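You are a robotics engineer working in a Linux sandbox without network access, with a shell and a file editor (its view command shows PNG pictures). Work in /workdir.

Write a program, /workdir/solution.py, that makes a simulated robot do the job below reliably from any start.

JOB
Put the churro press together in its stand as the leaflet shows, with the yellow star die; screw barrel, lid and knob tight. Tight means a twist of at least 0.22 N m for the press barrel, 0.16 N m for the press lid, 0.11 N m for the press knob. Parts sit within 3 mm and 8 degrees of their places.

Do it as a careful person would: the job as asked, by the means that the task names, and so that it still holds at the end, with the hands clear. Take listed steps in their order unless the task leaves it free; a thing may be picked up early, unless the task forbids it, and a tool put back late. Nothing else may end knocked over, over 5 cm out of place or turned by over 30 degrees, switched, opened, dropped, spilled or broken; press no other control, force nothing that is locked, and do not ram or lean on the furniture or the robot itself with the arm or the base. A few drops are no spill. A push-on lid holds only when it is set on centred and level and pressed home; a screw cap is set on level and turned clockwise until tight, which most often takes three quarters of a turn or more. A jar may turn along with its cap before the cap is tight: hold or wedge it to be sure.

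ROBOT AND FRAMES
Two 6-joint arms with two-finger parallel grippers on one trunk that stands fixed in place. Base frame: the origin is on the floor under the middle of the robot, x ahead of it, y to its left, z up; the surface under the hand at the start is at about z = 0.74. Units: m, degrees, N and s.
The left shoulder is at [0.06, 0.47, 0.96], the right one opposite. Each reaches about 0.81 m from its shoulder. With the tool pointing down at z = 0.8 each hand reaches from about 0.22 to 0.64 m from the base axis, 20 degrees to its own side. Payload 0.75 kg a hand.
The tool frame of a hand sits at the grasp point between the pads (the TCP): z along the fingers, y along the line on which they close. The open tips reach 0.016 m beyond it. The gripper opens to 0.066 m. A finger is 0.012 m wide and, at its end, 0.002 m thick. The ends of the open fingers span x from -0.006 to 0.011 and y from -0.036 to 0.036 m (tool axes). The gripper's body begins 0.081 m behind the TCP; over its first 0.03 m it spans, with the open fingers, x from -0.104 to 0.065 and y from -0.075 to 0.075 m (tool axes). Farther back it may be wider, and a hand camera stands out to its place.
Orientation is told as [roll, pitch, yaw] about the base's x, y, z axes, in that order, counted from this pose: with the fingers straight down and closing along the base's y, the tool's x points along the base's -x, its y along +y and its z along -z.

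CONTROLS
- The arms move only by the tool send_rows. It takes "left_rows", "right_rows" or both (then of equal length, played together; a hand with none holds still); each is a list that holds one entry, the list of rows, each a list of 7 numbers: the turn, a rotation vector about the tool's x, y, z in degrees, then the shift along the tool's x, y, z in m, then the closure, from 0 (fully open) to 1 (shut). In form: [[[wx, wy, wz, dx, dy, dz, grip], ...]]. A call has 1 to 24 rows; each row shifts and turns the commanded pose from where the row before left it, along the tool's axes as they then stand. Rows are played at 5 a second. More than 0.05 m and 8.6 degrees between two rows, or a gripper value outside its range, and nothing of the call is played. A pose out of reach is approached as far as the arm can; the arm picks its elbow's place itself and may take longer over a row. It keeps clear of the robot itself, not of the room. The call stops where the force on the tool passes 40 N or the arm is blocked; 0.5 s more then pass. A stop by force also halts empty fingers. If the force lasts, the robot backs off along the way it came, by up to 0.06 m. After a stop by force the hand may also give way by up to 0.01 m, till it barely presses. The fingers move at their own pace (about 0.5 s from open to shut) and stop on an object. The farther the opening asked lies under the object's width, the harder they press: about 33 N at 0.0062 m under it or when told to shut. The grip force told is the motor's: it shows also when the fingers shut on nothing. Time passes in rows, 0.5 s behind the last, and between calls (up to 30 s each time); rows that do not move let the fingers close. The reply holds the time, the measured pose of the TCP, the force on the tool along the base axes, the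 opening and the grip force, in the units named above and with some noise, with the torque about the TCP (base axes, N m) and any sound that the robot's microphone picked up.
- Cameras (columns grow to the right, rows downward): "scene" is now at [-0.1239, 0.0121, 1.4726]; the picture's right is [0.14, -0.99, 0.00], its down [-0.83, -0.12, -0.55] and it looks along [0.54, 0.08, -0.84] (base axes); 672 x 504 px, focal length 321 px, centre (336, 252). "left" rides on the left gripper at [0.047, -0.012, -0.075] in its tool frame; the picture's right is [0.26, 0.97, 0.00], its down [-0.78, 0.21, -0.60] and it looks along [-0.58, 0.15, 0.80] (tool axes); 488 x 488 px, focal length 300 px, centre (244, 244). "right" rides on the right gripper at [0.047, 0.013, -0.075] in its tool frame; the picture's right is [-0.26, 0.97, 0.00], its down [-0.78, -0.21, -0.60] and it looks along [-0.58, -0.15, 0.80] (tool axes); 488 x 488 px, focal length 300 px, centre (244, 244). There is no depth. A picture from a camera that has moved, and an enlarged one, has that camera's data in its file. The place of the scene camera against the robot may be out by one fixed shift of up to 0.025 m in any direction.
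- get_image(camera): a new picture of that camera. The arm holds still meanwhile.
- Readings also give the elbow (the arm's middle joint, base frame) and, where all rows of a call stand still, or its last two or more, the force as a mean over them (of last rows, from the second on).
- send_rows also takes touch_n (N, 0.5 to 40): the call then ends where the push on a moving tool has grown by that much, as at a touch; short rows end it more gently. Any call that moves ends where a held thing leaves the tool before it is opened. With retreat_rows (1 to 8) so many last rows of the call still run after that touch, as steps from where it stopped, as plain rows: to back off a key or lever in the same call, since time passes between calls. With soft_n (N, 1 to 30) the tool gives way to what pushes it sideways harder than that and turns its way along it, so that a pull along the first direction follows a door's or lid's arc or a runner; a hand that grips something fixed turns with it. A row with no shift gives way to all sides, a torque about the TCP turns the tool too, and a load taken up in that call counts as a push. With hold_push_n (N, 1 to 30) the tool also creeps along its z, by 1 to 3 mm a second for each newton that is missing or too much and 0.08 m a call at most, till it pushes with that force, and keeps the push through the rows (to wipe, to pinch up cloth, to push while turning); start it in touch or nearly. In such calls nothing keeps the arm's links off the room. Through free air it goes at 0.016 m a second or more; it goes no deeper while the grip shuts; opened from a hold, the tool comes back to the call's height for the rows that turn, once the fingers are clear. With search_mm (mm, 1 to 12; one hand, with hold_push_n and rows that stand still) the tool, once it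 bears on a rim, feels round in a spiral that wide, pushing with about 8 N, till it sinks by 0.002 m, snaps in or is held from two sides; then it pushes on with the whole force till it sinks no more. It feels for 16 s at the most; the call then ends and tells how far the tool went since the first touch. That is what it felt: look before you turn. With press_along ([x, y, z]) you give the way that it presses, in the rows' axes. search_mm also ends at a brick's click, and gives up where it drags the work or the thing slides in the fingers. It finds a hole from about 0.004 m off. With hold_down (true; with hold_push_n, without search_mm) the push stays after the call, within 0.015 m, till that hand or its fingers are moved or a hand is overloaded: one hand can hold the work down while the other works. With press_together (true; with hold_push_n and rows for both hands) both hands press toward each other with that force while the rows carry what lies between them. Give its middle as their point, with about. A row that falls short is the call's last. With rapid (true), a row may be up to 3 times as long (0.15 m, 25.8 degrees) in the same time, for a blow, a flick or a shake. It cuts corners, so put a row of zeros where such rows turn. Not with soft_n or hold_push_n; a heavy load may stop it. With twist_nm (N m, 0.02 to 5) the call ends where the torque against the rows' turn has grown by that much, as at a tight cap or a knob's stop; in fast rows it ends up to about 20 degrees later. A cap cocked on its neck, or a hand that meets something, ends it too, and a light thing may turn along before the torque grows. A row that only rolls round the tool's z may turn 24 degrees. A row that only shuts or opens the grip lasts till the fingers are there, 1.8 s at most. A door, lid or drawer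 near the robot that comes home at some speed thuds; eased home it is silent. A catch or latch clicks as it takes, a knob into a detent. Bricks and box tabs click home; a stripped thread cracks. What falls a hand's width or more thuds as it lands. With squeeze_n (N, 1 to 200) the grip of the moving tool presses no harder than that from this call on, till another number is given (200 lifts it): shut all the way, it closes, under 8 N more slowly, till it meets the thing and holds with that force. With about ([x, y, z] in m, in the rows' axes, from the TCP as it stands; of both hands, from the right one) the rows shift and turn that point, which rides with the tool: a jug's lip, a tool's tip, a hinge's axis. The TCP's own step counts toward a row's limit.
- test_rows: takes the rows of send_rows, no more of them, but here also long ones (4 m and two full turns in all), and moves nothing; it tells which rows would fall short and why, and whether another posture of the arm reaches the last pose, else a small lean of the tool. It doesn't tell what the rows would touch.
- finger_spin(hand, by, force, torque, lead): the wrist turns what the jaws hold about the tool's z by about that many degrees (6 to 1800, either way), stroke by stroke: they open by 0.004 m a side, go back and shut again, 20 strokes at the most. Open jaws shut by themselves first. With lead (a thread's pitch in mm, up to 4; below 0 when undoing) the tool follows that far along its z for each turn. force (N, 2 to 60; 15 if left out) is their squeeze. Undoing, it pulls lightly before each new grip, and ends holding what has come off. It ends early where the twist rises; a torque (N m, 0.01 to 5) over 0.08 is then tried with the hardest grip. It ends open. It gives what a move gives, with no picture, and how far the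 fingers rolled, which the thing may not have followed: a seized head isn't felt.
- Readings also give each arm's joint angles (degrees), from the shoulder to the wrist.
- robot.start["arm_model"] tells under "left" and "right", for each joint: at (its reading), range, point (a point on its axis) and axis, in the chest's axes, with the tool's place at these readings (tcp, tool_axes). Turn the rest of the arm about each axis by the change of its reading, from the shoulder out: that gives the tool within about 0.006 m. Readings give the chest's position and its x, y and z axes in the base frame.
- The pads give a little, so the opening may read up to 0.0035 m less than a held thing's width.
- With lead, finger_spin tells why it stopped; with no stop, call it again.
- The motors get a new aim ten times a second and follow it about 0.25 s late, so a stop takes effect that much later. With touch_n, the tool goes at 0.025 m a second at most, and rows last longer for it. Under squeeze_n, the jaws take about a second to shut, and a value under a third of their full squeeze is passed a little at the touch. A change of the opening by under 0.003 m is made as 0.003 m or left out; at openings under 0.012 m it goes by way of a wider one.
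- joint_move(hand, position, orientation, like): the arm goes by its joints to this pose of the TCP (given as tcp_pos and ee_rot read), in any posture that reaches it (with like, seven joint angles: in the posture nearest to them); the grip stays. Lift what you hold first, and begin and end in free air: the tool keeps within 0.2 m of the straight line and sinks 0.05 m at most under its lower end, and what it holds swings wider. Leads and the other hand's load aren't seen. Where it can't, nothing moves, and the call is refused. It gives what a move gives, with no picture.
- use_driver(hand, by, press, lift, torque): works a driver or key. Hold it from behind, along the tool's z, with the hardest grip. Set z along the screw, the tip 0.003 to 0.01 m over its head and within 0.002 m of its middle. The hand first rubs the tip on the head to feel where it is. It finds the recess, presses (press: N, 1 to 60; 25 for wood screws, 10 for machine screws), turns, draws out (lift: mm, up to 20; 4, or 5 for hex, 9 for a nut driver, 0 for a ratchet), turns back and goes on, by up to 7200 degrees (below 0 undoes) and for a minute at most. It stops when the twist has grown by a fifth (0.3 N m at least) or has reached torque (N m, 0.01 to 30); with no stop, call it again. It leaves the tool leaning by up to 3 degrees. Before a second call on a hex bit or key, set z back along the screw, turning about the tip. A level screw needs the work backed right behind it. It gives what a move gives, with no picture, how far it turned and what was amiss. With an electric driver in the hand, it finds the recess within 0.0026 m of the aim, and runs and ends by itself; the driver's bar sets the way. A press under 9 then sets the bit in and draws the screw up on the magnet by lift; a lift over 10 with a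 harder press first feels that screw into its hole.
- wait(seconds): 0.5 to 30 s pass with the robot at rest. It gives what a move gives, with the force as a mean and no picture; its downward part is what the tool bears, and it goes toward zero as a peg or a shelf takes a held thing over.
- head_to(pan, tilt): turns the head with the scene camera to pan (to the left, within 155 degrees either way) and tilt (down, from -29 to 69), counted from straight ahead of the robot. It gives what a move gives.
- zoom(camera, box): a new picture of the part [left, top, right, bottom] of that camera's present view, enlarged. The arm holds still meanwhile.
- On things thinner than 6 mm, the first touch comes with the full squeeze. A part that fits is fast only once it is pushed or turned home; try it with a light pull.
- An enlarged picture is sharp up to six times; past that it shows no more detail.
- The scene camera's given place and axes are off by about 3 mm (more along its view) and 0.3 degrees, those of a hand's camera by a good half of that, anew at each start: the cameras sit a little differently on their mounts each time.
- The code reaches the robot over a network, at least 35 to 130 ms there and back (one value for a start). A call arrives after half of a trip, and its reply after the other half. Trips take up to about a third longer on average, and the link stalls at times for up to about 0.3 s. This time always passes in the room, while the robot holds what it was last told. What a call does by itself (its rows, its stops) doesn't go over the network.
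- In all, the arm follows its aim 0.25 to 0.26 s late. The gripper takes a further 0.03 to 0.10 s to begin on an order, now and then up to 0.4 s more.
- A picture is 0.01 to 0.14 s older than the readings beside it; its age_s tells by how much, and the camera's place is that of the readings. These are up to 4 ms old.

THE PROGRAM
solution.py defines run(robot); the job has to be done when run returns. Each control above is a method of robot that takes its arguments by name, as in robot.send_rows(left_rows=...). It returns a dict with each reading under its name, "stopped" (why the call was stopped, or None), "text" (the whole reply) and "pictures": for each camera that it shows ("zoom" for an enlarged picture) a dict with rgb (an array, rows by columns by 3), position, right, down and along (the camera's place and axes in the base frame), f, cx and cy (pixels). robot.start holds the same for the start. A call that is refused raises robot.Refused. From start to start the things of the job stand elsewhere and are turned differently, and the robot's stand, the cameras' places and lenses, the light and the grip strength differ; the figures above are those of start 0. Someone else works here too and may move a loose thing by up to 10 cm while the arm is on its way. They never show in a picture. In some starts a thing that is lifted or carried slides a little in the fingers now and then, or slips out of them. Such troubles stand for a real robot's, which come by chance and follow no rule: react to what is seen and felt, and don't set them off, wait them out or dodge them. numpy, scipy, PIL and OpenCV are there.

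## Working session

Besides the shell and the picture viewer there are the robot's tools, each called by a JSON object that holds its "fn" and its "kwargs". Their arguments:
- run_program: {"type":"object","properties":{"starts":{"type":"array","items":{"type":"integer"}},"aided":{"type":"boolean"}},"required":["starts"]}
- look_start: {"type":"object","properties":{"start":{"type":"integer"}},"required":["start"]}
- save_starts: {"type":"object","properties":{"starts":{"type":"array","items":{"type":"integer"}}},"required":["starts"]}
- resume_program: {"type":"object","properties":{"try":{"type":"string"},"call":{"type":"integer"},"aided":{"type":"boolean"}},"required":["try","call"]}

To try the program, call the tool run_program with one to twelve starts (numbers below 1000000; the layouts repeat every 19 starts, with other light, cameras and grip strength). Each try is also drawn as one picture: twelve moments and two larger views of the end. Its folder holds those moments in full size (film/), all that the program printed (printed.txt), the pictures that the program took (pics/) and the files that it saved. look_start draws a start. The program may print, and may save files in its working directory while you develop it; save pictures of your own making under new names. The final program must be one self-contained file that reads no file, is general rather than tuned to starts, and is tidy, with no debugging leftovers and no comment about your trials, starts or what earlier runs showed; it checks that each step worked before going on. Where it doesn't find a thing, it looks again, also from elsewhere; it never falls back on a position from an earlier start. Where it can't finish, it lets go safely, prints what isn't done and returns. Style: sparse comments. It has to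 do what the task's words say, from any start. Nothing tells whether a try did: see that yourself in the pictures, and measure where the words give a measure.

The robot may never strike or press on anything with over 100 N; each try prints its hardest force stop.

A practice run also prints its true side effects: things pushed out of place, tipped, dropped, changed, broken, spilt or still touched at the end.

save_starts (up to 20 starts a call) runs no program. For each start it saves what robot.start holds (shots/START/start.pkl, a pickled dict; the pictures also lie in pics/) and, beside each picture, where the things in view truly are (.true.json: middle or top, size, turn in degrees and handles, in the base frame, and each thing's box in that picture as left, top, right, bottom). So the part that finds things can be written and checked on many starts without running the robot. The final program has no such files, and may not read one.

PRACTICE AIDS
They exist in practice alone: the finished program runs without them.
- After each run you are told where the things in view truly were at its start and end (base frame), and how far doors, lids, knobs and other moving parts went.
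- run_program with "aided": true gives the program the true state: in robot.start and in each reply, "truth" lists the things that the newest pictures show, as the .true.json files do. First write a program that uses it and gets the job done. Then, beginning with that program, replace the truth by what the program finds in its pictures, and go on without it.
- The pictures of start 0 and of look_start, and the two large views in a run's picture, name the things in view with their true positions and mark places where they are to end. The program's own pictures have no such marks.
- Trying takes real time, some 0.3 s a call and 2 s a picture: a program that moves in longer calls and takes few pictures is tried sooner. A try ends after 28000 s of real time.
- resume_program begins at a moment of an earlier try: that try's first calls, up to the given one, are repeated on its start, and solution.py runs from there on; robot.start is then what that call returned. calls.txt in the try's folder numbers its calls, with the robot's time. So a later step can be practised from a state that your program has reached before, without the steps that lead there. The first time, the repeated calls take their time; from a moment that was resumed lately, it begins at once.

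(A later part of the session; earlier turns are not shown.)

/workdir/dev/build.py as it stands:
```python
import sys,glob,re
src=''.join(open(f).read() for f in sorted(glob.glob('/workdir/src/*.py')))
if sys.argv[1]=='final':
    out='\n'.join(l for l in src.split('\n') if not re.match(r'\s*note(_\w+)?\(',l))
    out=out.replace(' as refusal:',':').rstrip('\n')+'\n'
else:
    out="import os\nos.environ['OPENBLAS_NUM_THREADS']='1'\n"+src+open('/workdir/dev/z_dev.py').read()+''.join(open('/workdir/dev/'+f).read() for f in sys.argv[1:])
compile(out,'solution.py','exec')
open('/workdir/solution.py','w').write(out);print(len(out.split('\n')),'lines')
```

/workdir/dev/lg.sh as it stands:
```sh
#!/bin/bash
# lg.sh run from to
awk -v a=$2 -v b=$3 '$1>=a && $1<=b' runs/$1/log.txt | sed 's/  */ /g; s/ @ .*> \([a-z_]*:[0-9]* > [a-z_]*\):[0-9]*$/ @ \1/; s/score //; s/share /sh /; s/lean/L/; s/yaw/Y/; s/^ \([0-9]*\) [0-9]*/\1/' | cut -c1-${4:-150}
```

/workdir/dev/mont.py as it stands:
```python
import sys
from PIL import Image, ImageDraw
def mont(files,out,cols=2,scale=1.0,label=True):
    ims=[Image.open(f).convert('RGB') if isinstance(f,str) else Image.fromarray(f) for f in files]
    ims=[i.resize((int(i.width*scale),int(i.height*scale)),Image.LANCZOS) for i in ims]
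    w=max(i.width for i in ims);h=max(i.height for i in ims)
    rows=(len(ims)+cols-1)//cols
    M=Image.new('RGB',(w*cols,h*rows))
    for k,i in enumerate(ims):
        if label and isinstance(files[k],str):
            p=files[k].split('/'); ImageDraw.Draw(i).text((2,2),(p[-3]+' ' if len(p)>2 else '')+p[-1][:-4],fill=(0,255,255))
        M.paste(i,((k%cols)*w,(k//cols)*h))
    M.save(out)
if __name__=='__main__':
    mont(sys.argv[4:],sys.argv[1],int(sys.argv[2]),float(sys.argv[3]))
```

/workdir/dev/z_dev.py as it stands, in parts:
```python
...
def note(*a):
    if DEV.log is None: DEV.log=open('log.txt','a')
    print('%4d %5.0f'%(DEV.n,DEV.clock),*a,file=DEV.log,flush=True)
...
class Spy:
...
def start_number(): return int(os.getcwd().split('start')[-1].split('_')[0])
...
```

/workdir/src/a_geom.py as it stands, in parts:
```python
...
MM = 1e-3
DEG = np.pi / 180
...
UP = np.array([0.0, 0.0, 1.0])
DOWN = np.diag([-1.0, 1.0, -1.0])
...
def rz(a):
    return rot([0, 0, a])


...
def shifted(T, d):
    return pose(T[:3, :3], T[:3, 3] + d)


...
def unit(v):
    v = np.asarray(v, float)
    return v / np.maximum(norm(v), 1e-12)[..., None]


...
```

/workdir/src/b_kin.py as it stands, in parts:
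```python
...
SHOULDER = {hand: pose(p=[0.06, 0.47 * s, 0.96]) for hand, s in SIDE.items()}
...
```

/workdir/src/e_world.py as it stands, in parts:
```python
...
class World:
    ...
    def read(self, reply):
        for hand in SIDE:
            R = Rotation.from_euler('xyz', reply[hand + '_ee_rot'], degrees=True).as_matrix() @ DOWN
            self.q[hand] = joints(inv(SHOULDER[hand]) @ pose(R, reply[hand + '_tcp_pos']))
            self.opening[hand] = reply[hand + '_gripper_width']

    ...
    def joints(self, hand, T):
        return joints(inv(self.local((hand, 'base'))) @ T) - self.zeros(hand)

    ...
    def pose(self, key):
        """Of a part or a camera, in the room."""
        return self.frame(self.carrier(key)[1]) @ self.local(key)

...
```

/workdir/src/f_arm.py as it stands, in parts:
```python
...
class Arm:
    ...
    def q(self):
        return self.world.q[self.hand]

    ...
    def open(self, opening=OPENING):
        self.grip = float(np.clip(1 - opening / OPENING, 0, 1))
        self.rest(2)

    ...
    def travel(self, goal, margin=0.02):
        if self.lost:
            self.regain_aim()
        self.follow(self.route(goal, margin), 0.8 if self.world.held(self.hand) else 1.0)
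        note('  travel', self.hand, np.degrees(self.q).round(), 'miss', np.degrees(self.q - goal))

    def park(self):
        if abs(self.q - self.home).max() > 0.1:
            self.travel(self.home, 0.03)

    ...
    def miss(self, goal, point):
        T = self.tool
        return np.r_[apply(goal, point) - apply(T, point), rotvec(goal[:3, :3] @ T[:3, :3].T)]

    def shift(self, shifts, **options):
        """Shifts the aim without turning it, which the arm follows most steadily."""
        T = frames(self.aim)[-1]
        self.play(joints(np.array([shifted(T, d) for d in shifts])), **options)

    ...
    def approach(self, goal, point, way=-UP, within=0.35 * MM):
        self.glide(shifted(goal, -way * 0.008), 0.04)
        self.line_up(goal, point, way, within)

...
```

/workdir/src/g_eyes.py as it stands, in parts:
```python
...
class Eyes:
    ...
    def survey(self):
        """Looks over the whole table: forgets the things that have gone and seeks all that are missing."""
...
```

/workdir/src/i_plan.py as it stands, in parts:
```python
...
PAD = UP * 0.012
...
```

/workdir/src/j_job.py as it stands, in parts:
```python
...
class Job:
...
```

```bash
cd /workdir && dev/lg.sh 022_start16 720 746 120; echo; dev/lg.sh 022_start12 733 755 120; echo; dev/lg.sh 022_start5 538 552 120
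```

```text
720 line up [ 1.27 -0.91 0.77 -0.06 0.00 -0.18]
721 line up [-0.20 0.82 -0.71 0.03 -0.02 -0.21]
722 line up [-0.69 0.51 -0.31 0.03 -0.02 -0.20]
723 line up [ 0.49 0.61 1.37 -0.06 0.01 -0.18]
724 line up [ 0.11 0.28 -0.11 -0.09 -0.09 -0.21]
725 lower [ 0.10 -0.00 -9.43 -0.06 0.00 -0.18] pushed 0.0 [1.2, -3.9, 6.3]
726 lower [ 0.04 0.13 -8.11 0.03 -0.03 -0.16] pushed 0.0 [0.5, -4.4, 5.6]
727 lower [ 0.02 0.05 -7.42 0.06 0.07 -0.14] pushed 0.7 [0.3, -2.6, 6.4]
728 lower [ 0.04 0.26 -5.33 0.06 0.06 -0.12] pushed 0.0 [1.2, -2.1, 6.4]
729 lower [ 0.39 -0.79 -2.83 -0.07 -0.02 0.02] pushed 0.0 [1.5, -4.0, 5.5]
730 lower [ 0.30 -0.89 -1.93 -0.07 -0.03 0.03] pushed 0.4 [1.4, -3.8, 5.9]
731 lower [-0.17 -1.09 -0.93 -0.07 -0.03 0.04] pushed 0.7 [2.0, -3.3, 5.9]
732 lower [-0.15 -0.78 0.67 -0.07 -0.04 0.06] pushed 0.0 [1.1, -2.0, 6.2]
734 lower [-0.87 0.84 -8.03 0.08 0.01 0.01] pushed 0.0 [3.0, -2.5, 5.9]
735 lower [-0.95 0.95 -6.43 0.08 0.01 0.03] pushed 0.0 [1.8, -2.4, 5.9]
736 lower [-1.02 0.95 -5.13 0.08 0.00 0.05] pushed 0.0 [2.0, -2.1, 7.1]
737 lower [-1.00 0.86 -3.93 0.08 -0.00 0.06] pushed 0.1 [2.4, -1.9, 6.1]
738 lower [-1.00 0.86 -3.43 0.09 -0.01 0.07] pushed 1.0 [4.1, -5.0, 11.0]
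739 lower [-1.13 1.08 -3.45 0.11 0.09 0.17] pushed 2.5 [6.2, -7.4, 15.5]
740 lower [-1.05 1.62 -3.13 0.47 0.31 0.19] pushed 3.6 [5.7, -7.2, 15.1]
741 lower [-1.25 2.07 -2.82 0.59 0.38 0.30] pushed 4.7 [6.0, -7.3, 16.8]
741 SUNK lid left -0.2 (-3.5 -1.4 185.3 L 0.7 Y -165)
742 screw lid 80 twist -0.25 lag 1.70 (-6.6 5.1 185.0 L 1.0 Y 115) [-6.9, 5.4, 9.5]
743 screw lid 160 twist -0.40 lag 2.47 (-4.4 -2.2 183.9 L 1.3 Y 37) [3.7, -3.8, 14.9]
744 screw lid 162 twist -0.27 lag 2.25 (-4.6 -2.5 183.9 L 1.3 Y 35) [2.0, -1.3, 12.8]
745 screw lid 242 twist -0.20 lag 2.05 (-2.2 0.1 176.5 L 0.5 Y -46) [2.6, -1.4, 8.5]
746 screw lid 300 twist -0.08 lag 1.38 (-1.9 0.4 174.6 L 0.3 Y -104) [-1.0, 4.4, 3.6]

733 line up [ 1.19 1.44 0.29 -0.01 -0.07 0.00]
734 line up [ 0.37 0.63 1.71 0.19 -0.16 -0.03]
735 line up [ 0.06 0.13 1.01 0.19 -0.15 -0.05]
736 lower [ 0.27 0.14 -7.79 0.20 -0.16 -0.02] pushed 0.0 [4.0, 7.1, 7.1]
737 lower [ 0.36 -0.07 -6.78 0.13 -0.08 -0.09] pushed 0.3 [3.7, 6.0, 6.6]
738 lower [ 0.29 0.25 -5.79 0.20 -0.16 0.02] pushed 0.6 [3.4, 4.9, 6.2]
739 lower [ 0.50 0.46 -3.69 0.20 -0.16 0.06] pushed 0.0 [4.7, 5.6, 7.0]
740 lower [ 0.28 -0.05 -3.08 0.13 -0.09 0.07] pushed 0.8 [3.0, 5.3, 6.8]
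741 lower [-0.13 -0.34 -1.78 0.13 -0.08 -0.02] pushed 0.7 [2.4, 4.2, 7.7]
742 lower [ 0.19 -0.24 -0.28 0.13 -0.09 0.11] pushed 0.4 [2.9, 3.7, 6.8]
744 lower [-0.87 -0.93 -10.14 -0.38 0.05 -0.16] pushed 1.5 [1.2, 4.3, 3.8]
745 lower [-0.77 -1.31 -8.14 -0.38 0.05 -0.13] pushed 0.6 [4.8, 9.0, 4.6]
746 lower [-1.00 -1.52 -8.04 -0.45 0.13 -0.22] pushed 2.0 [1.6, 4.0, 4.7]
747 lower [-0.79 -1.41 -5.64 -0.44 0.13 -0.19] pushed 0.6 [4.1, 8.0, 6.5]
748 lower [-0.91 -1.52 -4.83 -0.51 0.20 -0.16] pushed 1.1 [3.7, 8.2, 5.6]
749 lower [-0.92 -1.61 -4.33 -0.51 0.21 -0.26] pushed 2.0 [3.9, 7.1, 6.8]
750 lower [-1.13 -1.76 -3.96 -0.65 0.22 -0.23] pushed 3.1 [5.8, 11.2, 10.7]
751 lower [-1.90 -1.92 -3.70 -0.63 0.50 -0.13] pushed 4.3 [9.8, 17.5, 16.3]
751 SUNK lid left 0.7 (-2.2 -2.5 186.2 L 0.8 Y -30)
752 screw lid 80 twist -0.33 lag 1.48 (-7.8 -1.2 188.8 L 6.9 Y -109) [2.2, -3.0, 10.6]
753 screw lid 81 twist -0.37 lag 1.50 (-7.7 -1.2 188.9 L 6.9 Y -111) [-0.8, -9.2, 8.2]
754 screw lid 161 twist -0.27 lag 1.50 (-3.7 -7.2 190.8 L 8.5 Y 170) [0.6, 2.1, 14.3]
755 screw lid 242 twist -0.17 lag 0.81 (-4.9 -5.7 190.1 L 6.8 Y 89) [0.7, 2.6, 9.9]

538 lower [-0.10 -0.37 -3.74 0.05 -0.15 -0.28] pushed 0.0 [1.1, -0.6, 4.9]
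539 lower [-0.20 -0.13 -2.94 0.15 -0.13 -0.27] pushed 0.5 [2.4, -1.6, 5.8]
540 lower [-0.40 -0.02 -0.94 0.15 -0.13 -0.27] pushed 0.0 [2.7, -1.5, 7.1]
541 lower [-0.59 0.09 -0.33 0.15 -0.13 -0.26] pushed 0.2 [2.8, -1.7, 6.7]
543 lower [-1.02 1.18 -8.06 -0.06 0.32 0.18] pushed 0.0 [2.4, -1.1, 6.0]
544 lower [-1.01 1.30 -6.16 -0.06 0.32 0.29] pushed 0.0 [2.3, -1.1, 7.6]
545 lower [-0.61 1.19 -4.25 -0.15 0.29 0.30] pushed 0.0 [1.8, -1.7, 7.3]
546 lower [-0.27 1.40 -2.84 -0.13 0.20 0.30] pushed 0.0 [2.1, -1.6, 8.9]
547 lower [-0.48 1.53 -2.74 -0.03 0.22 0.40] pushed 1.4 [4.6, -4.1, 14.0]
548 lower [-1.01 2.06 -2.65 0.04 0.34 0.41] pushed 2.8 [8.0, -5.1, 16.4]
549 lower [-1.34 2.53 -2.66 0.21 0.49 0.41] pushed 4.3 [7.1, -4.8, 17.4]
549 SUNK lid left -0.3 (-2.5 -1.5 185.2 L 0.5 Y 30)
550 screw lid 80 twist -0.06 lag -0.43 (-2.4 -1.1 184.5 L 0.7 Y -50) [1.6, -2.2, 12.7]
551 screw lid 160 twist -0.03 lag 0.03 (-4.5 0.3 184.2 L 1.2 Y -130) [-1.7, 0.0, 11.6]
552 screw lid 240 twist -0.07 lag -0.14 (-2.3 0.3 182.3 L 1.1 Y 150) [-0.9, 1.3, 10.8]
```

```bash
cd /workdir && for s in 0 3 5 10 12 16; do echo == $s; grep -E "SITS" runs/022_start$s/log.txt | sed 's/  */ /g' | cut -c1-150; done; dev/lg.sh 022_start12 676 692 130
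```

```text
== 0
 144 260 SITS ring (-0.6 -0.3 39.8 lean 0.1 yaw -60) TRUE@144 [0.295, 0.116, 0.792] y-172 t0
 186 317 SITS die (-0.7 -0.4 34.1 lean 0.4 yaw -75) TRUE@186 [0.296, 0.116, 0.783] y65 t0
 251 404 SITS seal (1.2 -0.3 52.1 lean 0.2 yaw -75) TRUE@251 [0.296, 0.118, 0.794] y-112 t0
== 3
 164 294 SITS ring (0.3 -0.4 40.1 lean 0.2 yaw 0) TRUE@164 [0.298, -0.051, 0.792] y-2 t0
 259 422 SITS die (-0.2 -0.6 33.6 lean 0.2 yaw 30) TRUE@259 [0.298, -0.051, 0.783] y-69 t0
 312 487 SITS seal (0.4 -0.2 52.1 lean 0.0 yaw 165) TRUE@312 [0.298, -0.051, 0.794] y-33 t0
== 5
 119 187 SITS ring (-0.5 -0.2 40.0 lean 0.1 yaw -60) TRUE@119 [0.374, 0.21, 0.792] y94 t0
 165 246 SITS die (-1.0 0.5 33.9 lean 0.4 yaw -120) TRUE@165 [0.373, 0.209, 0.783] y-27 t0
 206 302 SITS seal (0.1 -0.3 52.0 lean 0.1 yaw -150) TRUE@206 [0.374, 0.21, 0.794] y-146 t0
 343 491 SITS barrel (0.1 -0.1 55.8 lean 0.0 yaw -3) TRUE@343 [0.373, 0.21, 0.861] y-72 t0
 475 680 SITS piston (0.3 -0.5 52.4 lean 0.2 yaw -75) TRUE@475 [0.375, 0.21, 0.89] y-10 t0
 623 890 SITS lid (-0.1 0.1 177.8 lean 0.0 yaw 21) TRUE@623 [0.373, 0.21, 0.929] y173 t0
 674 953 SITS bar (0.6 -0.4 221.6 lean 0.0 yaw -1) TRUE@674 [0.374, 0.211, 0.97] y-87 t0
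 929 1362 SITS knob (-0.2 0.0 237.9 lean 0.9 yaw 176) TRUE@929 [0.373, 0.21, 0.991] y135 t0
== 10
 124 204 SITS ring (-0.1 -0.6 39.8 lean 0.1 yaw -60) TRUE@124 [0.342, 0.147, 0.792] y-129 t0
 164 251 SITS die (-0.3 -0.8 33.7 lean 0.3 yaw -135) TRUE@164 [0.342, 0.147, 0.783] y-114 t0
 202 294 SITS seal (0.3 -0.4 52.2 lean 0.1 yaw -150) TRUE@202 [0.342, 0.147, 0.794] y-143 t0
 332 492 SITS barrel (0.0 0.0 56.2 lean 0.1 yaw 65) TRUE@332 [0.341, 0.147, 0.861] y-92 t0
== 12
 177 306 SITS ring (-0.0 0.6 39.9 lean 0.1 yaw 120) TRUE@177 [0.324, -0.048, 0.792] y57 t0
 218 360 SITS die (-0.8 0.6 33.8 lean 0.5 yaw 45) TRUE@218 [0.324, -0.048, 0.783] y-22 t0
 320 480 SITS seal (-0.2 -0.4 52.1 lean 0.0 yaw -120) TRUE@320 [0.324, -0.047, 0.794] y-38 t0
 462 688 SITS barrel (-0.1 -0.1 55.7 lean 0.1 yaw 45) TRUE@462 [0.323, -0.047, 0.861] y151 t0
 691 1002 SITS piston (0.2 -0.1 52.2 lean 0.1 yaw -150) TRUE@691 [0.324, -0.047, 0.89] y-144 t0
== 16
 145 263 SITS ring (-0.5 0.2 40.0 lean 0.1 yaw -120) TRUE@145 [0.285, 0.08, 0.792] y-89 t0
 191 317 SITS die (-0.4 0.4 33.5 lean 0.1 yaw -60) TRUE@191 [0.284, 0.081, 0.783] y-18 t0
 286 434 SITS seal (0.4 -0.7 52.1 lean 0.1 yaw -105) TRUE@286 [0.286, 0.082, 0.794] y-127 t0
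 427 657 SITS barrel (-0.1 -0.2 55.8 lean 0.3 yaw 155) TRUE@427 [0.285, 0.081, 0.861] y-24 t0
 552 828 SITS piston (-0.0 -0.1 51.5 lean 0.2 yaw 0) TRUE@552 [0.284, 0.081, 0.89] y88 t0
1167 1534 SITS lid (-1.0 0.4 177.7 lean 0.1 yaw -75) TRUE@1167 [0.284, 0.08, 0.929] y-84 t0
1242 1646 SITS bar (-1.0 0.9 221.9 lean 0.7 yaw -0) TRUE@1242 [0.284, 0.08, 0.97] y91 t0
1427 1944 SITS knob (0.0 0.9 238.1 lean 0.6 yaw -26) TRUE@1427 [0.284, 0.081, 0.991] y-50 t0
676 lower [ 0.21 0.50 -5.79 0.13 -0.00 0.21] pushed 0.6 [11.0, 17.0, 5.9]
677 lower [ 0.27 0.54 -3.78 0.13 -0.00 0.24] pushed 0.0 [11.3, 16.6, 6.2]
678 lower [ 0.70 0.89 -2.26 0.22 -0.06 0.25] pushed 0.0 [11.5, 16.9, 6.5]
679 lower [ 0.20 0.37 -1.70 0.13 0.00 0.17] pushed 0.8 [10.3, 16.2, 5.6]
680 lower [ 0.34 0.63 0.71 0.13 -0.00 0.21] pushed 0.0 [9.3, 16.3, 5.0]
683 lower [-1.95 -2.00 -5.09 -0.23 0.42 -0.54] pushed 1.2 [1.1, 2.8, 9.6]
684 lower [-2.64 -3.50 -5.14 -0.48 0.58 -0.52] pushed 2.7 [0.6, 1.9, 9.8]
685 lower [-3.07 -4.20 -5.18 -0.65 0.69 -0.50] pushed 4.2 [0.6, 2.8, 10.6]
685 SUNK piston left 2.2 (-3.4 -4.1 54.2 L 0.9 Y -150)
690 see piston right 0.77 sh 0.40 chi 0.4 [-0.33 0.20 0.41 0.12 -0.01 -0.00] (322.5 -44.3 792.4 L 0.1 Y 29)
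691 see piston scene 0.83 sh 0.39 chi 0.5 [ 0.03 -0.11 0.38 -0.23 0.06 0.00] (322.6 -44.4 792.6 L 0.2 Y 29)
691 SITS piston (0.2 -0.1 52.2 L 0.1 Y -150) TRUE@691 [0.324, -0.047, 0.89] y-144 t0
691 CHECKPOINT mount_piston 691
691 STEP mount lid cpu 52
692 see stand scene 0.96 sh 0.52 chi 0.2 [ 0.08 0.08 -0.15 0.01 0.01 -0.06] (322.8 -44.4 739.8 L 0.0 Y 178)
```

```bash
cd /workdir && dev/lg.sh 022_start10 369 390 130 | grep -v "line up"; dev/lg.sh 022_start10 421 482 130 | grep -v "line up\|lower" | grep "piston\|TROUBLE\|STOP"
```

```text
369 lower [-4.36 3.84 -6.23 0.75 0.48 -0.27] pushed 4.4 [-0.4, -1.8, 11.7]
369 SUNK piston left 3.2 (-5.1 -2.5 55.2 L 0.9 Y -90)
372 travel left [-48. -7. 96. -2. 61. 9.] miss [-0.05 0.15 1.28 0.3 -0.89 0. ]
373 see stand scene 0.97 sh 0.57 chi 0.0 [ 0.07 0.02 -0.09 0.02 0.00 -0.00] (338.9 147.5 739.9 L 0.0 Y 111)
373 hidden stand left
374 see barrel scene 0.92 sh 0.67 chi 0.2 [ 0.02 0.07 0.24 0.07 -0.02 0.00] (338.8 147.5 796.5 L 0.1 Y 176)
374 hidden barrel left
375 see piston scene 0.83 sh 0.83 chi 41.0 [-1.40 0.54 -0.36 0.66 0.27 0.02] (337.0 150.6 939.1 L 1.3 Y 21)
376 see piston left 0.93 sh 0.31 chi 21.1 [-1.39 0.66 -0.10 -0.47 0.24 0.02] (336.8 150.9 939.2 L 0.6 Y 21)
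376 in hand piston 9.9 (-72.6 0.5 -136.2 L 30.4 Y 77) TRUE@376 [0.342, 0.149, 1.035] y10 t2
384 lower [-0.84 1.63 -9.89 -0.10 -0.07 -0.05] pushed 1.4 [6.8, -5.8, 12.9]
385 lower [-1.57 2.55 -9.82 0.07 0.04 -0.06] pushed 2.9 [6.1, -7.3, 14.2]
386 lower [-2.84 3.84 -9.55 0.27 0.27 -0.13] pushed 4.0 [6.5, -8.5, 15.6]
386 SUNK piston left 134.0 (-4.6 -1.1 187.6 L 0.4 Y -90)
388 travel left [-48. -7. 96. -2. 61. 9.] miss [ 0.25 -0. 0.73 -0.2 -0.9 0.32]
389 see stand scene 0.97 sh 0.57 chi 0.0 [-0.02 0.02 0.04 -0.00 0.00 0.00] (338.9 147.5 740.0 L 0.0 Y 111)
389 hidden stand left
390 see barrel scene 0.79 sh 0.69 chi 1.7 [ 0.12 -0.26 0.04 0.05 0.03 0.00] (338.9 147.2 796.3 L 0.1 Y 176)
390 hidden barrel left
423 SUNK piston left 134.0 (-4.7 -1.9 187.4 L 0.8 Y -90)
428 see piston scene 0.17 sh 0.73 chi 509.7 [ 4.98 2.78 3.80 -0.15 -0.10 0.00] (345.4 150.9 949.5 L 0.5 Y 21)
429 see piston left 0.51 sh 0.35 chi 98.3 [ 1.93 0.02 3.38 -1.62 -1.93 0.01] (342.4 148.2 949.1 L 2.8 Y 21)
430 see piston scene 0.19 sh 0.75 chi 1421.1 [ 8.14 3.32 6.61 -0.40 -0.21 -0.00] (348.6 151.5 952.4 L 0.7 Y 21)
430 TROUBLE the piston has slipped @ insert:1587 > still_held
432 see piston scene 0.13 sh 0.58 chi 956.0 [ 3.52 9.68 0.98 1.62 0.12 -0.01] (276.1 -73.2 769.8 L 2.2 Y 0)
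433 see piston left 0.55 sh 0.31 chi 83.0 [ 0.55 3.02 -0.92 -1.89 -1.13 0.01] (273.1 -79.9 767.9 L 1.7 Y 0)
433 in hand piston 9.9 (-75.2 1.9 -135.5 L 28.1 Y 76) TRUE@433 [0.273, -0.075, 0.866] y-9 t14
445 SET DOWN piston (272.1 -84.8 746.0 L 0.0 Y -0) TRUE@445 [0.298, -0.165, 0.76] y17 t92
457 see piston scene 0.23 sh 1.00 chi 5.0 [-0.08 4.81 0.03 -0.57 0.07 0.00] (272.1 -80.0 746.0 L 0.6 Y 0)
457 see piston holder scene 0.62 sh 1.00 chi 0.0 [-2.44 0.86 3.76 0.08 0.27 -0.00] (384.4 -183.7 748.2 L 0.3 Y -0)
457 FIND piston scene 0.77 (266.4 -71.6 768.8 L 93.7 Y 17) TRUE@457 [0.298, -0.165, 0.76] y17 t92
457 FIND piston holder scene 0.71 (386.6 -184.5 744.6 L 0.0 Y 0) None
459 see piston scene 0.77 sh 1.00 chi 1.4 [-1.98 0.58 3.57 0.27 0.07 0.15] (264.4 -71.0 772.3 L 94.0 Y 17)
459 PLAN piston right tilt 60 cost 4.0 (direct 4.0, first 1.0 last 0.5) False
462 see piston right 0.72 sh 0.47 chi 63.2 [ 4.82 0.57 -2.51 -1.66 -0.46 -0.61] (270.1 -70.7 768.3 L 92.2 Y 16)
462 PICK piston (270.1 -70.7 768.3 L 92.2 Y 16) TRUE@462 [0.298, -0.165, 0.76] y17 t92
467 CLOSED piston 9.6 32.7 [ 0.67 -0.94 0.20 0.36 -0.19 0.13]
469 see piston right 0.46 sh 0.13 chi 13.9 [ 2.72 0.68 -1.68 1.07 0.56 -1.46] (270.1 -71.6 803.4 L 93.2 Y 15)
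470 see piston scene 0.13 sh 0.97 chi 343.1 [-11.29 -0.87 -8.86 -0.47 -0.14 -0.05] (256.0 -73.2 796.2 L 91.5 Y 16)
470 TROUBLE the piston has slipped @ pick:1508 > still_held
478 see piston scene 0.21 sh 0.94 chi 0.4 [ 0.04 -0.13 0.09 -0.00 0.50 -0.00] (282.0 -182.5 786.1 L 0.7 Y -91)
479 see piston right 0.25 sh 0.15 chi 43.4 [-3.53 -4.19 4.38 -1.54 -1.47 -0.10] (278.5 -186.6 790.4 L 2.3 Y -91)
480 see piston scene 0.22 sh 0.91 chi 97.6 [ 6.90 -4.49 5.31 -0.63 -0.18 -0.05] (288.9 -186.9 791.4 L 0.9 Y -91)
480 TROUBLE the piston has slipped @ set_down:1525 > still_held
482 see piston scene 0.25 sh 0.90 chi 100.0 [ 5.97 -4.97 4.96 -0.76 0.23 -0.09] (289.0 -188.5 789.8 L 0.5 Y -92)
```

```bash
cd /workdir && dev/lg.sh 022_start16 624 719 125 | grep -v "stand\|travel" | awk '/line up/{l=$0;next} /lower/{if(l)print l;l="";if(!c++)print;next} {c=0;print}' | cut -c1-118
```

```text
624 see lid left 0.87 sh 0.89 chi 0.1 [-0.05 -0.02 0.01 -0.14 0.18 -0.00] (295.3 223.8 777.9 L 0.2 Y 165)
624 in hand lid 55.0 (0.6 -0.0 -17.1 L 0.2 Y -150) TRUE@624 [0.296, 0.221, 0.789] y43 t0
625 see piston scene 0.87 sh 0.40 chi 0.6 [ 0.00 -0.18 0.37 0.18 -0.17 0.00] (284.8 83.7 791.8 L 0.2 Y 92)
630 see piston scene 0.75 sh 0.24 chi 22.8 [ 0.32 -2.22 -0.15 -0.85 -0.36 -0.02] (285.1 81.6 791.3 L 1.1 Y 92)
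631 see piston left 0.89 sh 0.41 chi 6.6 [-1.54 -0.59 2.04 0.04 0.09 -0.01] (283.2 83.0 793.4 L 0.2 Y 92)
632 see lid scene 0.79 sh 0.34 chi 1.7 [-0.13 -0.53 0.19 -0.15 0.22 0.00] (253.4 104.6 1001.0 L 0.3 Y -73)
633 see lid left 0.89 sh 0.89 chi 0.3 [-0.01 0.13 -0.07 -0.00 0.06 0.00] (253.5 105.1 1000.8 L 0.4 Y -73)
633 in hand lid 55.0 (0.5 -0.0 -17.1 L 0.2 Y -150) TRUE@633 [0.254, 0.102, 1.012] y165 t1
638 line up [ 0.06 -0.24 0.42 -0.40 -0.20 -0.07]
639 lower [ 0.05 -0.24 -10.44 -0.06 -0.08 -0.04] pushed 1.3 [6.0, -11.1, 19.8]
641 SUNK lid left 25.5 (-0.8 0.2 213.2 L 0.3 Y -165)
646 see piston scene 0.81 sh 0.27 chi 1.5 [ 0.14 0.33 0.38 0.38 0.01 0.00] (284.5 83.9 792.4 L 0.3 Y 92)
647 see piston left 0.87 sh 0.41 chi 1.3 [-0.16 -0.27 0.98 0.18 0.07 0.00] (284.2 83.4 793.1 L 0.2 Y 92)
648 see lid scene 0.81 sh 0.34 chi 0.6 [-0.19 -0.17 0.20 -0.34 0.13 0.00] (251.9 105.8 1000.5 L 0.3 Y -73)
649 see lid left 0.89 sh 0.89 chi 0.5 [-0.02 0.14 -0.12 -0.07 0.03 0.00] (252.1 106.1 1000.2 L 0.4 Y -73)
649 in hand lid 55.0 (0.5 -0.0 -17.1 L 0.2 Y -150) TRUE@649 [0.252, 0.103, 1.011] y165 t1
653 line up [-0.19 -0.04 0.43 -0.45 -0.19 -0.19]
654 lower [-0.01 -0.20 -10.57 -0.33 -0.12 -0.18] pushed 1.5 [5.3, -11.5, 21.9]
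656 SUNK lid left 25.5 (-0.1 0.6 213.4 L 0.3 Y -165)
661 see piston scene 0.83 sh 0.27 chi 0.2 [ 0.11 0.11 0.27 0.15 -0.03 0.00] (284.5 83.8 792.5 L 0.2 Y 92)
662 see piston left 0.89 sh 0.42 chi 7.2 [-0.16 -0.89 1.99 -0.11 -0.00 -0.01] (284.2 82.8 794.3 L 0.2 Y 92)
663 see lid scene 0.85 sh 0.34 chi 5.6 [-0.43 -0.48 -0.02 -0.98 0.31 0.01] (251.7 105.5 999.6 L 0.9 Y -73)
664 see lid left 0.88 sh 0.89 chi 0.7 [ 0.02 0.13 -0.08 -0.14 0.01 0.00] (252.1 106.1 999.5 L 0.4 Y -73)
664 in hand lid 55.0 (0.5 -0.0 -17.1 L 0.1 Y -150) TRUE@664 [0.252, 0.103, 1.01] y165 t0
670 line up [ 0.06 -0.33 0.64 -0.11 0.11 0.23]
671 lower [-0.55 0.56 -10.04 0.14 0.26 0.24] pushed 1.1 [5.6, -9.4, 20.4]
673 SUNK lid left 25.5 (-1.2 0.5 213.0 L 0.7 Y -165)
678 see piston scene 0.83 sh 0.26 chi 0.6 [ 0.16 0.07 0.31 0.21 0.05 0.00] (284.6 83.7 792.9 L 0.3 Y 92)
679 see piston left 0.88 sh 0.42 chi 6.0 [-0.11 -0.72 1.83 0.03 0.10 0.01] (284.3 82.9 794.5 L 0.1 Y 92)
680 see lid scene 0.82 sh 0.33 chi 0.7 [-0.25 -0.21 0.11 -0.32 0.13 0.00] (251.3 104.9 999.7 L 0.3 Y -73)
681 see lid left 0.88 sh 0.89 chi 0.5 [-0.01 0.14 -0.07 -0.05 -0.01 0.00] (251.5 105.2 999.5 L 0.4 Y -73)
681 in hand lid 55.0 (0.6 -0.0 -17.1 L 0.1 Y -150) TRUE@681 [0.252, 0.102, 1.01] y165 t0
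689 line up [ 0.07 0.05 0.68 -0.47 -0.30 -0.40]
690 lower [ 0.06 -0.01 -10.32 -0.35 -0.22 -0.39] pushed 1.5 [5.1, -10.7, 21.3]
692 SUNK lid left 25.5 (-0.6 0.1 213.3 L 0.1 Y -165)
697 see piston scene 0.82 sh 0.27 chi 0.7 [ 0.20 -0.24 0.22 0.07 0.04 0.00] (284.7 83.3 793.1 L 0.3 Y 92)
698 see piston left 0.87 sh 0.42 chi 3.0 [ 0.36 -0.29 0.86 0.01 0.06 0.00] (284.8 83.2 793.8 L 0.2 Y 92)
699 see lid scene 0.88 sh 0.33 chi 8.3 [-0.26 -0.50 -0.12 -1.25 0.38 0.00] (252.8 105.3 999.5 L 1.0 Y -73)
700 see lid left 0.91 sh 0.89 chi 1.7 [-0.03 0.16 -0.08 -0.22 0.04 0.00] (253.0 105.9 999.5 L 0.2 Y -73)
700 in hand lid 55.0 (0.6 0.0 -17.1 L 0.1 Y -150) TRUE@700 [0.253, 0.103, 1.01] y165 t0
704 line up [-0.06 -0.26 0.77 -0.39 -0.23 0.00]
705 lower [-0.39 0.73 -10.32 -0.15 -0.08 0.01] pushed 1.5 [5.5, -9.7, 21.7]
707 SUNK lid left 25.5 (-1.7 1.5 213.2 L 0.3 Y -165)
712 see piston scene 0.78 sh 0.26 chi 0.3 [ 0.07 0.03 0.21 0.16 0.00 0.00] (284.6 83.5 793.2 L 0.3 Y 92)
713 see piston left 0.87 sh 0.41 chi 0.6 [ 0.01 -0.14 0.50 0.07 0.11 0.00] (284.5 83.4 793.5 L 0.2 Y 92)
714 see lid scene 0.86 sh 0.33 chi 7.8 [-0.05 -0.46 0.01 -1.21 0.34 0.01] (251.4 104.3 999.2 L 0.9 Y -73)
715 see lid left 0.89 sh 0.89 chi 1.3 [ 0.00 0.14 -0.05 -0.20 -0.01 0.00] (251.4 104.9 999.2 L 0.4 Y -73)
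715 in hand lid 55.0 (0.6 0.0 -17.1 L 0.2 Y -150) TRUE@715 [0.252, 0.102, 1.01] y165 t0
```

```bash
cd /workdir && cp -r src dev/src_old4 && cat > dev/x10.py <<'EOF'
def run(robot):
    robot=Spy(robot);job=Job(robot);job.park();job.eyes.survey();w=job.world
    s=start_number();gain={0:0.0,19:0.4,38:0.7}[s]
    for arm,p in [(0,(0.30,0.12,1.0)),(0,(0.37,0.21,1.0)),(0,(0.30,0.12,0.87)),(0,(0.32,-0.03,0.87)),(1,(0.32,-0.05,1.02)),(1,(0.28,-0.1,1.03))]:
        arm=job.arms[arm];job.park(but=arm)
        for yaw in (0.3,-1.5):
            T=pose(rz(yaw)@DOWN,p)
            try:
                arm.travel(w.joints(arm.hand,shifted(T,UP*0.03)))
                arm.approach(T,PAD)
            except Trouble as t: note(t);continue
            goal=shifted(T,-UP*0.055);L=[]
            while (left:=-(m:=arm.miss(goal,PAD)[:3])[2])>0.0005 and len(L)<40:
                L.append(m/MM);arm.shift([m*[gain,gain,0]-UP*min(0.003,left)])
            L=np.array(L);r=unit((np.array(p)-SHOULDER[arm.hand][:3,3])*[1,1,0]);t=np.cross(UP,r)
            note('DESC',arm.hand,p,yaw,'q3 %.0f'%(arm.q[2]/DEG),'\n rad',(L@r).round(1),'\n tan',(L@t).round(1))
EOF
python3 dev/build.py x10.py
```

```text
1844 lines
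```

{"fn": "run_program", "kwargs": {"starts": [0,19,38], "aided": true}}

```text
start 0: the program ran to its end; ended at 467 s after 333 calls; force stops 0; side effects: none; picture: runs/023_start0/film.png
truly, at the start (base frame, m): press stand middle [0.506, 0.087, 0.765], turned 68.0 degrees; nozzle ring middle [0.483, 0.27, 0.758], turned -90.0 degrees; star die middle [0.496, 0.436, 0.759], turned 73.0 degrees; sealing ring middle [0.483, 0.38, 0.756], turned -90.0 degrees; press piston middle [0.445, -0.316, 0.838], turned -177.0 degrees; handle bar middle [0.388, -0.11, 0.754], turned -90.0 degrees; press barrel middle [0.488, -0.065, 0.811], turned -90.0 degrees; press lid middle [0.483, -0.15, 0.757], turned -90.0 degrees; press knob middle [0.551, -0.167, 0.753], turned -34.0 degrees; flat die middle [0.393, 0.25, 0.758], turned -90.0 degrees; barrel tray middle [0.438, -0.15, 0.749], turned -90.0 degrees; nozzle tray middle [0.438, 0.33, 0.749], turned -90.0 degrees; round die middle [0.393, 0.41, 0.758], turned -90.0 degrees; churro press leaflet middle [0.732, 0.056, 0.873], turned -95.0 degrees
truly, at the end (base frame, m): press stand middle [0.506, 0.087, 0.765], turned 68.0 degrees; nozzle ring middle [0.483, 0.27, 0.758], turned -90.0 degrees; star die middle [0.496, 0.436, 0.759], turned 73.0 degrees; sealing ring middle [0.483, 0.38, 0.756], turned -90.0 degrees; press piston middle [0.445, -0.316, 0.838], turned -177.0 degrees; handle bar middle [0.388, -0.11, 0.754], turned -90.0 degrees; press barrel middle [0.488, -0.065, 0.811], turned -90.0 degrees; press lid middle [0.483, -0.15, 0.757], turned -90.0 degrees; barrel tray middle [0.438, -0.15, 0.749], turned -90.0 degrees; round die middle [0.393, 0.41, 0.758], turned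 -90.0 degrees; nozzle tray middle [0.438, 0.33, 0.749], turned -90.0 degrees; flat die middle [0.393, 0.25, 0.758], turned -90.0 degrees

start 19: the program ran to its end; ended at 419 s after 329 calls; force stops 0; side effects: none; picture: runs/023_start19/film.png
truly, at the start (base frame, m): press stand middle [0.506, 0.087, 0.765], turned 68.0 degrees; nozzle ring middle [0.483, 0.27, 0.758], turned -90.0 degrees; star die middle [0.495, 0.436, 0.759], turned 73.0 degrees; sealing ring middle [0.483, 0.38, 0.756], turned -90.0 degrees; press piston middle [0.445, -0.316, 0.838], turned -177.0 degrees; handle bar middle [0.388, -0.11, 0.754], turned -90.0 degrees; press barrel middle [0.488, -0.065, 0.811], turned -90.0 degrees; press lid middle [0.483, -0.15, 0.757], turned -90.0 degrees; press knob middle [0.551, -0.167, 0.753], turned -34.0 degrees; flat die middle [0.393, 0.25, 0.758], turned -90.0 degrees; barrel tray middle [0.438, -0.15, 0.749], turned -90.0 degrees; nozzle tray middle [0.438, 0.33, 0.749], turned -90.0 degrees; round die middle [0.393, 0.41, 0.758], turned -90.0 degrees
truly, at the end (base frame, m): press stand middle [0.506, 0.087, 0.765], turned 68.0 degrees; nozzle ring middle [0.483, 0.27, 0.758], turned -90.0 degrees; star die middle [0.495, 0.436, 0.759], turned 73.0 degrees; sealing ring middle [0.483, 0.38, 0.756], turned -90.0 degrees; press piston middle [0.445, -0.316, 0.838], turned -177.0 degrees; handle bar middle [0.388, -0.11, 0.754], turned -90.0 degrees; press barrel middle [0.488, -0.065, 0.811], turned -90.0 degrees; press lid middle [0.483, -0.15, 0.757], turned -90.0 degrees; barrel tray middle [0.438, -0.15, 0.749], turned -90.0 degrees; round die middle [0.393, 0.41, 0.758], turned -90.0 degrees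; nozzle tray middle [0.438, 0.33, 0.749], turned -90.0 degrees; flat die middle [0.393, 0.25, 0.758], turned -90.0 degrees

start 38: the program ran to its end; ended at 428 s after 332 calls; force stops 0; side effects: none; picture: runs/023_start38/film.png
truly, at the start (base frame, m): press stand middle [0.506, 0.087, 0.765], turned 68.0 degrees; nozzle ring middle [0.483, 0.27, 0.758], turned -90.0 degrees; star die middle [0.496, 0.436, 0.759], turned 73.0 degrees; sealing ring middle [0.483, 0.38, 0.756], turned -90.0 degrees; press piston middle [0.445, -0.316, 0.838], turned -177.0 degrees; handle bar middle [0.388, -0.11, 0.754], turned -90.0 degrees; press barrel middle [0.488, -0.065, 0.811], turned -90.0 degrees; press lid middle [0.483, -0.15, 0.757], turned -90.0 degrees; press knob middle [0.551, -0.167, 0.753], turned -34.0 degrees; flat die middle [0.393, 0.25, 0.758], turned -90.0 degrees; nozzle tray middle [0.438, 0.33, 0.749], turned -90.0 degrees; barrel tray middle [0.438, -0.15, 0.749], turned -90.0 degrees; round die middle [0.393, 0.41, 0.758], turned -90.0 degrees; churro press leaflet middle [0.732, 0.056, 0.873], turned -95.0 degrees
truly, at the end (base frame, m): press stand middle [0.506, 0.087, 0.765], turned 68.0 degrees; nozzle ring middle [0.483, 0.27, 0.758], turned -90.0 degrees; star die middle [0.496, 0.436, 0.759], turned 73.0 degrees; sealing ring middle [0.483, 0.38, 0.756], turned -90.0 degrees; press piston middle [0.445, -0.316, 0.838], turned -177.0 degrees; handle bar middle [0.388, -0.11, 0.754], turned -90.0 degrees; press barrel middle [0.488, -0.065, 0.811], turned -90.0 degrees; press lid middle [0.483, -0.15, 0.757], turned -90.0 degrees; barrel tray middle [0.438, -0.15, 0.749], turned -90.0 degrees;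 round die middle [0.393, 0.41, 0.758], turned -90.0 degrees; nozzle tray middle [0.438, 0.33, 0.749], turned -90.0 degrees; flat die middle [0.393, 0.25, 0.758], turned -90.0 degrees
```

```bash
cd /workdir; python3 - <<'EOF'
import re,numpy as np
np.set_printoptions(precision=1,suppress=True,linewidth=200)
for s in (0,19,38):
    t=open(f'runs/023_start{s}/log.txt').read()
    R=[np.array(x.split(),float) for x in re.findall(r'rad \[(.*?)\]',t,re.S)];Tn=[np.array(x.split(),float) for x in re.findall(r'tan \[(.*?)\]',t,re.S)]
    print(s,'q3',re.findall(r'q3 (\d+)',t))
    print(' rad rms',np.array([np.sqrt((r**2).mean()) for r in R]),'max',np.array([abs(r).max() for r in R]))
    print(' tan rms',np.array([np.sqrt((r**2).mean()) for r in Tn]),'max',np.array([abs(r).max() for r in Tn]))
    for i in (0,8): print('  ',R[i],'\n  ',Tn[i])
EOF
```

```text
0 q3 ['91', '91', '96', '97', '101', '101', '53', '53', '69', '69', '86', '88']
 rad rms [0.5 0.4 0.5 0.7 0.7 0.5 0.9 0.4 2.3 1.2 0.5 2.5] max [1.  1.  1.3 1.6 1.2 1.1 1.7 0.9 3.3 2.1 1.1 3.9]
 tan rms [0.3 0.8 0.2 0.3 0.9 0.4 0.7 0.8 0.1 0.3 0.9 0.3] max [0.6 1.1 0.4 0.5 1.3 0.7 1.1 1.2 0.2 0.5 1.2 0.6]
   [-0.3  0.   0.7  1.   0.2  0.6  0.3 -0.5 -0.5 -0.5 -0.7  0.1  0.5  0.2 -0.1  0.7 -0.1 -0.5 -0.1] 
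   [ 0.3  0.1  0.1  0.3  0.3  0.2 -0.1 -0.1 -0.2 -0.1 -0.1 -0.3 -0.2 -0.3 -0.2 -0.3 -0.6 -0.3 -0.6]
   [0.1 0.4 0.1 0.9 0.4 1.  1.1 1.5 2.6 3.  2.4 2.1 2.2 2.9 3.2 3.3 3.2 3.  2.9 3.  3.1] 
   [-0.2 -0.2 -0.2 -0.1 -0.2 -0.   0.   0.  -0.1  0.   0.2  0.1 -0.1 -0.2 -0.2 -0.  -0.2 -0.2 -0.1  0.2 -0. ]
19 q3 ['91', '92', '97', '97', '101', '102', '54', '53', '67', '68', '88', '88']
 rad rms [0.4 0.4 0.4 0.5 0.4 0.4 0.4 0.4 0.5 0.5 0.5 0.5] max [1.  0.9 0.8 1.1 0.9 0.9 0.8 0.7 1.3 1.1 1.  1. ]
 tan rms [0.3 0.2 0.4 0.4 0.2 0.4 0.3 0.3 0.3 0.3 0.3 0.3] max [0.8 0.4 0.6 0.8 0.5 0.5 0.6 0.6 0.5 0.5 0.5 0.5]
   [ 0.1  0.1  0.3  0.  -0.  -0.4 -0.7 -1.  -0.4  0.4 -0.2 -0.4  0.1  0.3 -0.3  1.   0.4 -0.2 -0.3] 
   [ 0.3  0.2  0.2  0.1  0.1 -0.1 -0.4 -0.5 -0.3 -0.8 -0.6 -0.3 -0.3 -0.   0.1 -0.1  0.1 -0.3  0.3]
   [-0.1  0.2  0.5  0.9  0.3  0.6  0.2  0.   0.3  0.1  0.4  0.2  1.2  0.1 -0.4  0.3  0.  -0.1  1.3  0.7 -0.4] 
   [-0.2 -0.2 -0.4 -0.5 -0.5 -0.3 -0.4 -0.3 -0.1 -0.4 -0.3 -0.1 -0.3 -0.3 -0.2 -0.3 -0.  -0.1 -0.2 -0.2 -0.1]
38 q3 ['91', '91', '97', '97', '101', '101', '51', '53', '68', '68', '88', '88']
 rad rms [0.4 0.5 0.5 0.4 0.6 0.4 0.7 1.  0.4 0.5 0.5 0.4] max [0.9 1.  1.1 0.8 1.4 0.9 1.6 1.9 1.  1.1 1.1 0.8]
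 tan rms [0.2 0.3 0.2 0.4 0.3 0.3 0.5 0.3 0.2 0.4 0.4 0.5] max [0.4 0.6 0.4 0.7 0.5 0.6 0.7 0.8 0.4 0.7 0.9 0.9]
   [ 0.   0.8  0.3 -0.1 -0.5 -0.1 -0.4  0.2  0.1  0.6 -0.2 -0.7  0.4 -0.4  0.4 -0.2  0.4 -0.9  0.4] 
   [-0.2  0.2 -0.1 -0.1  0.4  0.1  0.2  0.   0.2 -0.  -0.1  0.1 -0.1 -0.3 -0.1 -0.3 -0.1 -0.2  0. ]
   [-0.3 -0.3  0.7  0.8  0.6 -0.1 -0.   0.2  0.1 -0.2  0.6  0.6 -0.3  0.   0.   0.4  0.  -0.2  0.6  0.3 -0.4 -1. ] 
   [-0.2 -0.2 -0.3 -0.2 -0.2 -0.1 -0.  -0.1 -0.2  0.1 -0.   0.1 -0.   0.   0.   0.   0.4  0.3  0.3  0.3  0.3  0.3]
```

```bash
cd /workdir && cat dev/lib.py; ls runs/022_start12/pics | sed -n 150,156p; for r in 0 3 5 10 12 16; do echo == $r; grep -E "see seal|FIND seal|PICK seal|CLOSED seal|in hand seal" runs/022_start$r/log.txt | head -$([ $r = 12 ] && echo 8 || echo 6) | sed 's/  */ /g; s/score //; s/share /sh /; s/lean/L/; s/yaw/Y/' | cut -c1-140; done
```

```text
import glob,sys,os
sys.path.insert(0,'/workdir/dev')
from mont import mont
for f in sorted(glob.glob('/workdir/src/*.py'))+['/workdir/dev/z_dev.py']: exec(compile(open(f).read(),f,'exec'))
DEV.log=sys.stdout
import types
_m=types.ModuleType('<run_path>');_m.__dict__.update(globals());sys.modules['<run_path>']=_m
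def load_mosaic(s):
    n,tr,(w,m)=pickle.load(open(f'/workdir/runs/015_start{s}/cp_mosaic.pkl','rb'));return tr,w,m
145_zoom.png
1462_zoom.json
1462_zoom.png
1463_zoom.json
1463_zoom.png
1464_zoom.json
1464_zoom.png
== 0
 13 11 FIND seal scene 0.90 (490.2 365.4 748.1 L 0.7 Y -0) TRUE@13 [0.483, 0.38, 0.756] y-90 t0
 101 206 see seal scene 0.90 sh 1.00 chi 0.0 [-0.37 -0.23 0.40 -0.05 -0.05 -0.00] (499.1 375.9 748.0 L 0.7 Y -0)
 190 317 see seal scene 0.97 sh 0.70 chi 0.6 [-2.35 -1.33 2.70 -0.03 0.23 0.00] (497.1 374.9 750.5 L 0.5 Y -0)
 193 323 see seal left 0.58 sh 0.96 chi 413.2 [-4.02 -4.10 -1.37 -7.69 4.36 -0.08] (494.5 371.6 747.6 L 8.5 Y -0)
 193 323 PICK seal (494.5 371.6 747.6 L 8.5 Y -0) TRUE@193 [0.483, 0.38, 0.756] y-90 t0
 209 346 see seal scene 0.94 sh 1.00 chi 201.9 [ 2.46 1.18 2.27 7.13 -4.25 0.10] (496.9 372.8 749.8 L 0.7 Y 0)
== 3
 13 11 FIND seal scene 0.90 (446.7 280.8 748.7 L 0.4 Y -0) TRUE@13 [0.433, 0.28, 0.756] y-90 t0
 91 184 see seal scene 0.89 sh 1.00 chi 0.0 [-0.71 -0.33 0.92 0.04 0.04 0.00] (432.6 278.3 749.7 L 0.4 Y -0)
 219 372 see seal scene 0.89 sh 1.00 chi 0.1 [-0.43 -0.13 0.51 0.07 0.06 0.00] (432.2 280.0 749.5 L 0.5 Y -0)
 265 428 see seal left 0.53 sh 0.97 chi 302.3 [-3.60 -3.65 -1.01 -6.35 5.47 -0.02] (429.1 276.5 748.0 L 7.9 Y -0)
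 272 432 FIND seal scene 0.77 (430.7 279.0 753.0 L 6.7 Y 103) TRUE@272 [0.433, 0.28, 0.756] y-90 t0
 276 432 see seal scene 0.98 sh 1.00 chi 89.1 [ 0.08 0.20 -1.54 1.31 -6.58 -0.01] (430.8 279.2 751.4 L 0.1 Y 103)
== 5
 13 10 FIND seal scene 0.92 (370.6 480.1 750.8 L 0.3 Y -0) TRUE@13 [0.383, 0.48, 0.756] y-90 t0
 31 48 see seal scene 0.93 sh 1.00 chi 0.1 [-1.10 -1.06 1.59 -0.08 0.13 0.00] (383.9 479.4 752.3 L 0.2 Y -0)
 169 246 see seal scene 0.97 sh 1.00 chi 0.3 [-1.15 -1.11 1.65 -0.17 0.07 0.00] (384.6 479.9 752.7 L 0.2 Y 0)
 172 252 see seal left 0.96 sh 1.00 chi 1.5 [-1.10 -1.21 1.86 -0.23 0.04 0.00] (384.2 479.3 753.6 L 0.1 Y 0)
 172 252 PICK seal (384.1 479.4 753.5 L 0.1 Y -0) TRUE@172 [0.383, 0.48, 0.756] y-90 t0
 179 270 CLOSED seal 3.2 8.3 [ 0.39 -0.28 0.95 0.17 -0.30 0.00]
== 10
 13 10 FIND seal scene 0.96 (375.1 437.3 750.1 L 0.4 Y -0) TRUE@13 [0.383, 0.43, 0.756] y-90 t0
 29 51 see seal scene 0.95 sh 1.00 chi 0.1 [-1.10 -0.96 1.60 -0.09 0.09 0.00] (379.2 430.0 751.5 L 0.2 Y 0)
 168 251 see seal scene 0.96 sh 1.00 chi 4.4 [-1.80 -1.05 2.13 -0.10 0.13 0.00] (381.1 431.9 752.9 L 0.2 Y 0)
 171 257 see seal left 0.95 sh 1.00 chi 4.0 [-1.99 -1.44 2.21 -0.23 0.14 -0.01] (380.3 431.1 753.8 L 0.1 Y -0)
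 171 257 PICK seal (380.6 431.1 753.9 L 0.1 Y -0) TRUE@171 [0.383, 0.43, 0.756] y-90 t0
 176 268 CLOSED seal 2.6 8.9 [ 0.05 -0.29 0.96 0.13 -0.03 0.08]
== 12
 13 11 FIND seal scene 0.96 (546.1 271.6 748.6 L 0.3 Y 0) TRUE@13 [0.533, 0.28, 0.756] y-90 t0
 77 162 see seal scene 0.95 sh 1.00 chi 0.1 [-1.12 -0.49 1.25 -0.07 0.09 -0.00] (533.9 287.7 750.0 L 0.2 Y 0)
 104 202 see seal scene 0.95 sh 1.00 chi 0.0 [-0.61 -0.26 0.67 -0.05 0.06 -0.00] (534.0 287.8 749.8 L 0.2 Y 0)
 224 367 see seal left 0.55 sh 0.99 chi 316.0 [-3.56 -2.58 -0.77 -6.36 5.90 -0.03] (530.9 285.3 748.7 L 8.5 Y -0)
 236 380 FIND seal scene 0.95 (535.6 288.4 748.2 L 0.3 Y -0) TRUE@236 [0.533, 0.28, 0.756] y-90 t0
 240 380 see seal scene 0.98 sh 1.00 chi 0.7 [-3.26 -1.32 3.47 0.04 0.21 0.00] (532.4 287.1 751.6 L 0.1 Y 0)
 243 388 see seal left 0.54 sh 1.00 chi 93.9 [-2.98 -1.64 -0.74 0.68 2.11 0.00] (530.9 286.1 749.3 L 2.0 Y 0)
 250 393 FIND seal scene 0.95 (535.7 288.4 748.1 L 0.3 Y -0) TRUE@250 [0.533, 0.28, 0.756] y-90 t0
== 16
 13 11 FIND seal scene 0.92 (488.2 339.8 748.6 L 0.5 Y -0) TRUE@13 [0.482, 0.326, 0.756] y-90 t0
 100 206 see seal scene 0.92 sh 1.00 chi 193.6 [ 0.44 3.80 -0.21 -0.10 -0.13 -0.00] (485.5 336.0 748.7 L 0.6 Y -0)
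 195 317 see seal scene 0.98 sh 0.47 chi 0.0 [-0.70 -0.41 0.84 0.09 0.05 0.00] (484.5 335.4 749.9 L 0.4 Y -0)
 198 323 see seal left 0.97 sh 0.69 chi 5.1 [-3.81 -1.75 3.88 0.12 0.48 0.01] (481.1 333.9 753.3 L 0.2 Y 0)
 198 323 PICK seal (481.2 333.8 753.6 L 0.1 Y -0) TRUE@198 [0.483, 0.33, 0.756] y-91 t0
 203 335 CLOSED seal 0.9 32.7 [ 1.30 -2.59 1.82 -0.49 -0.67 -0.22]
```

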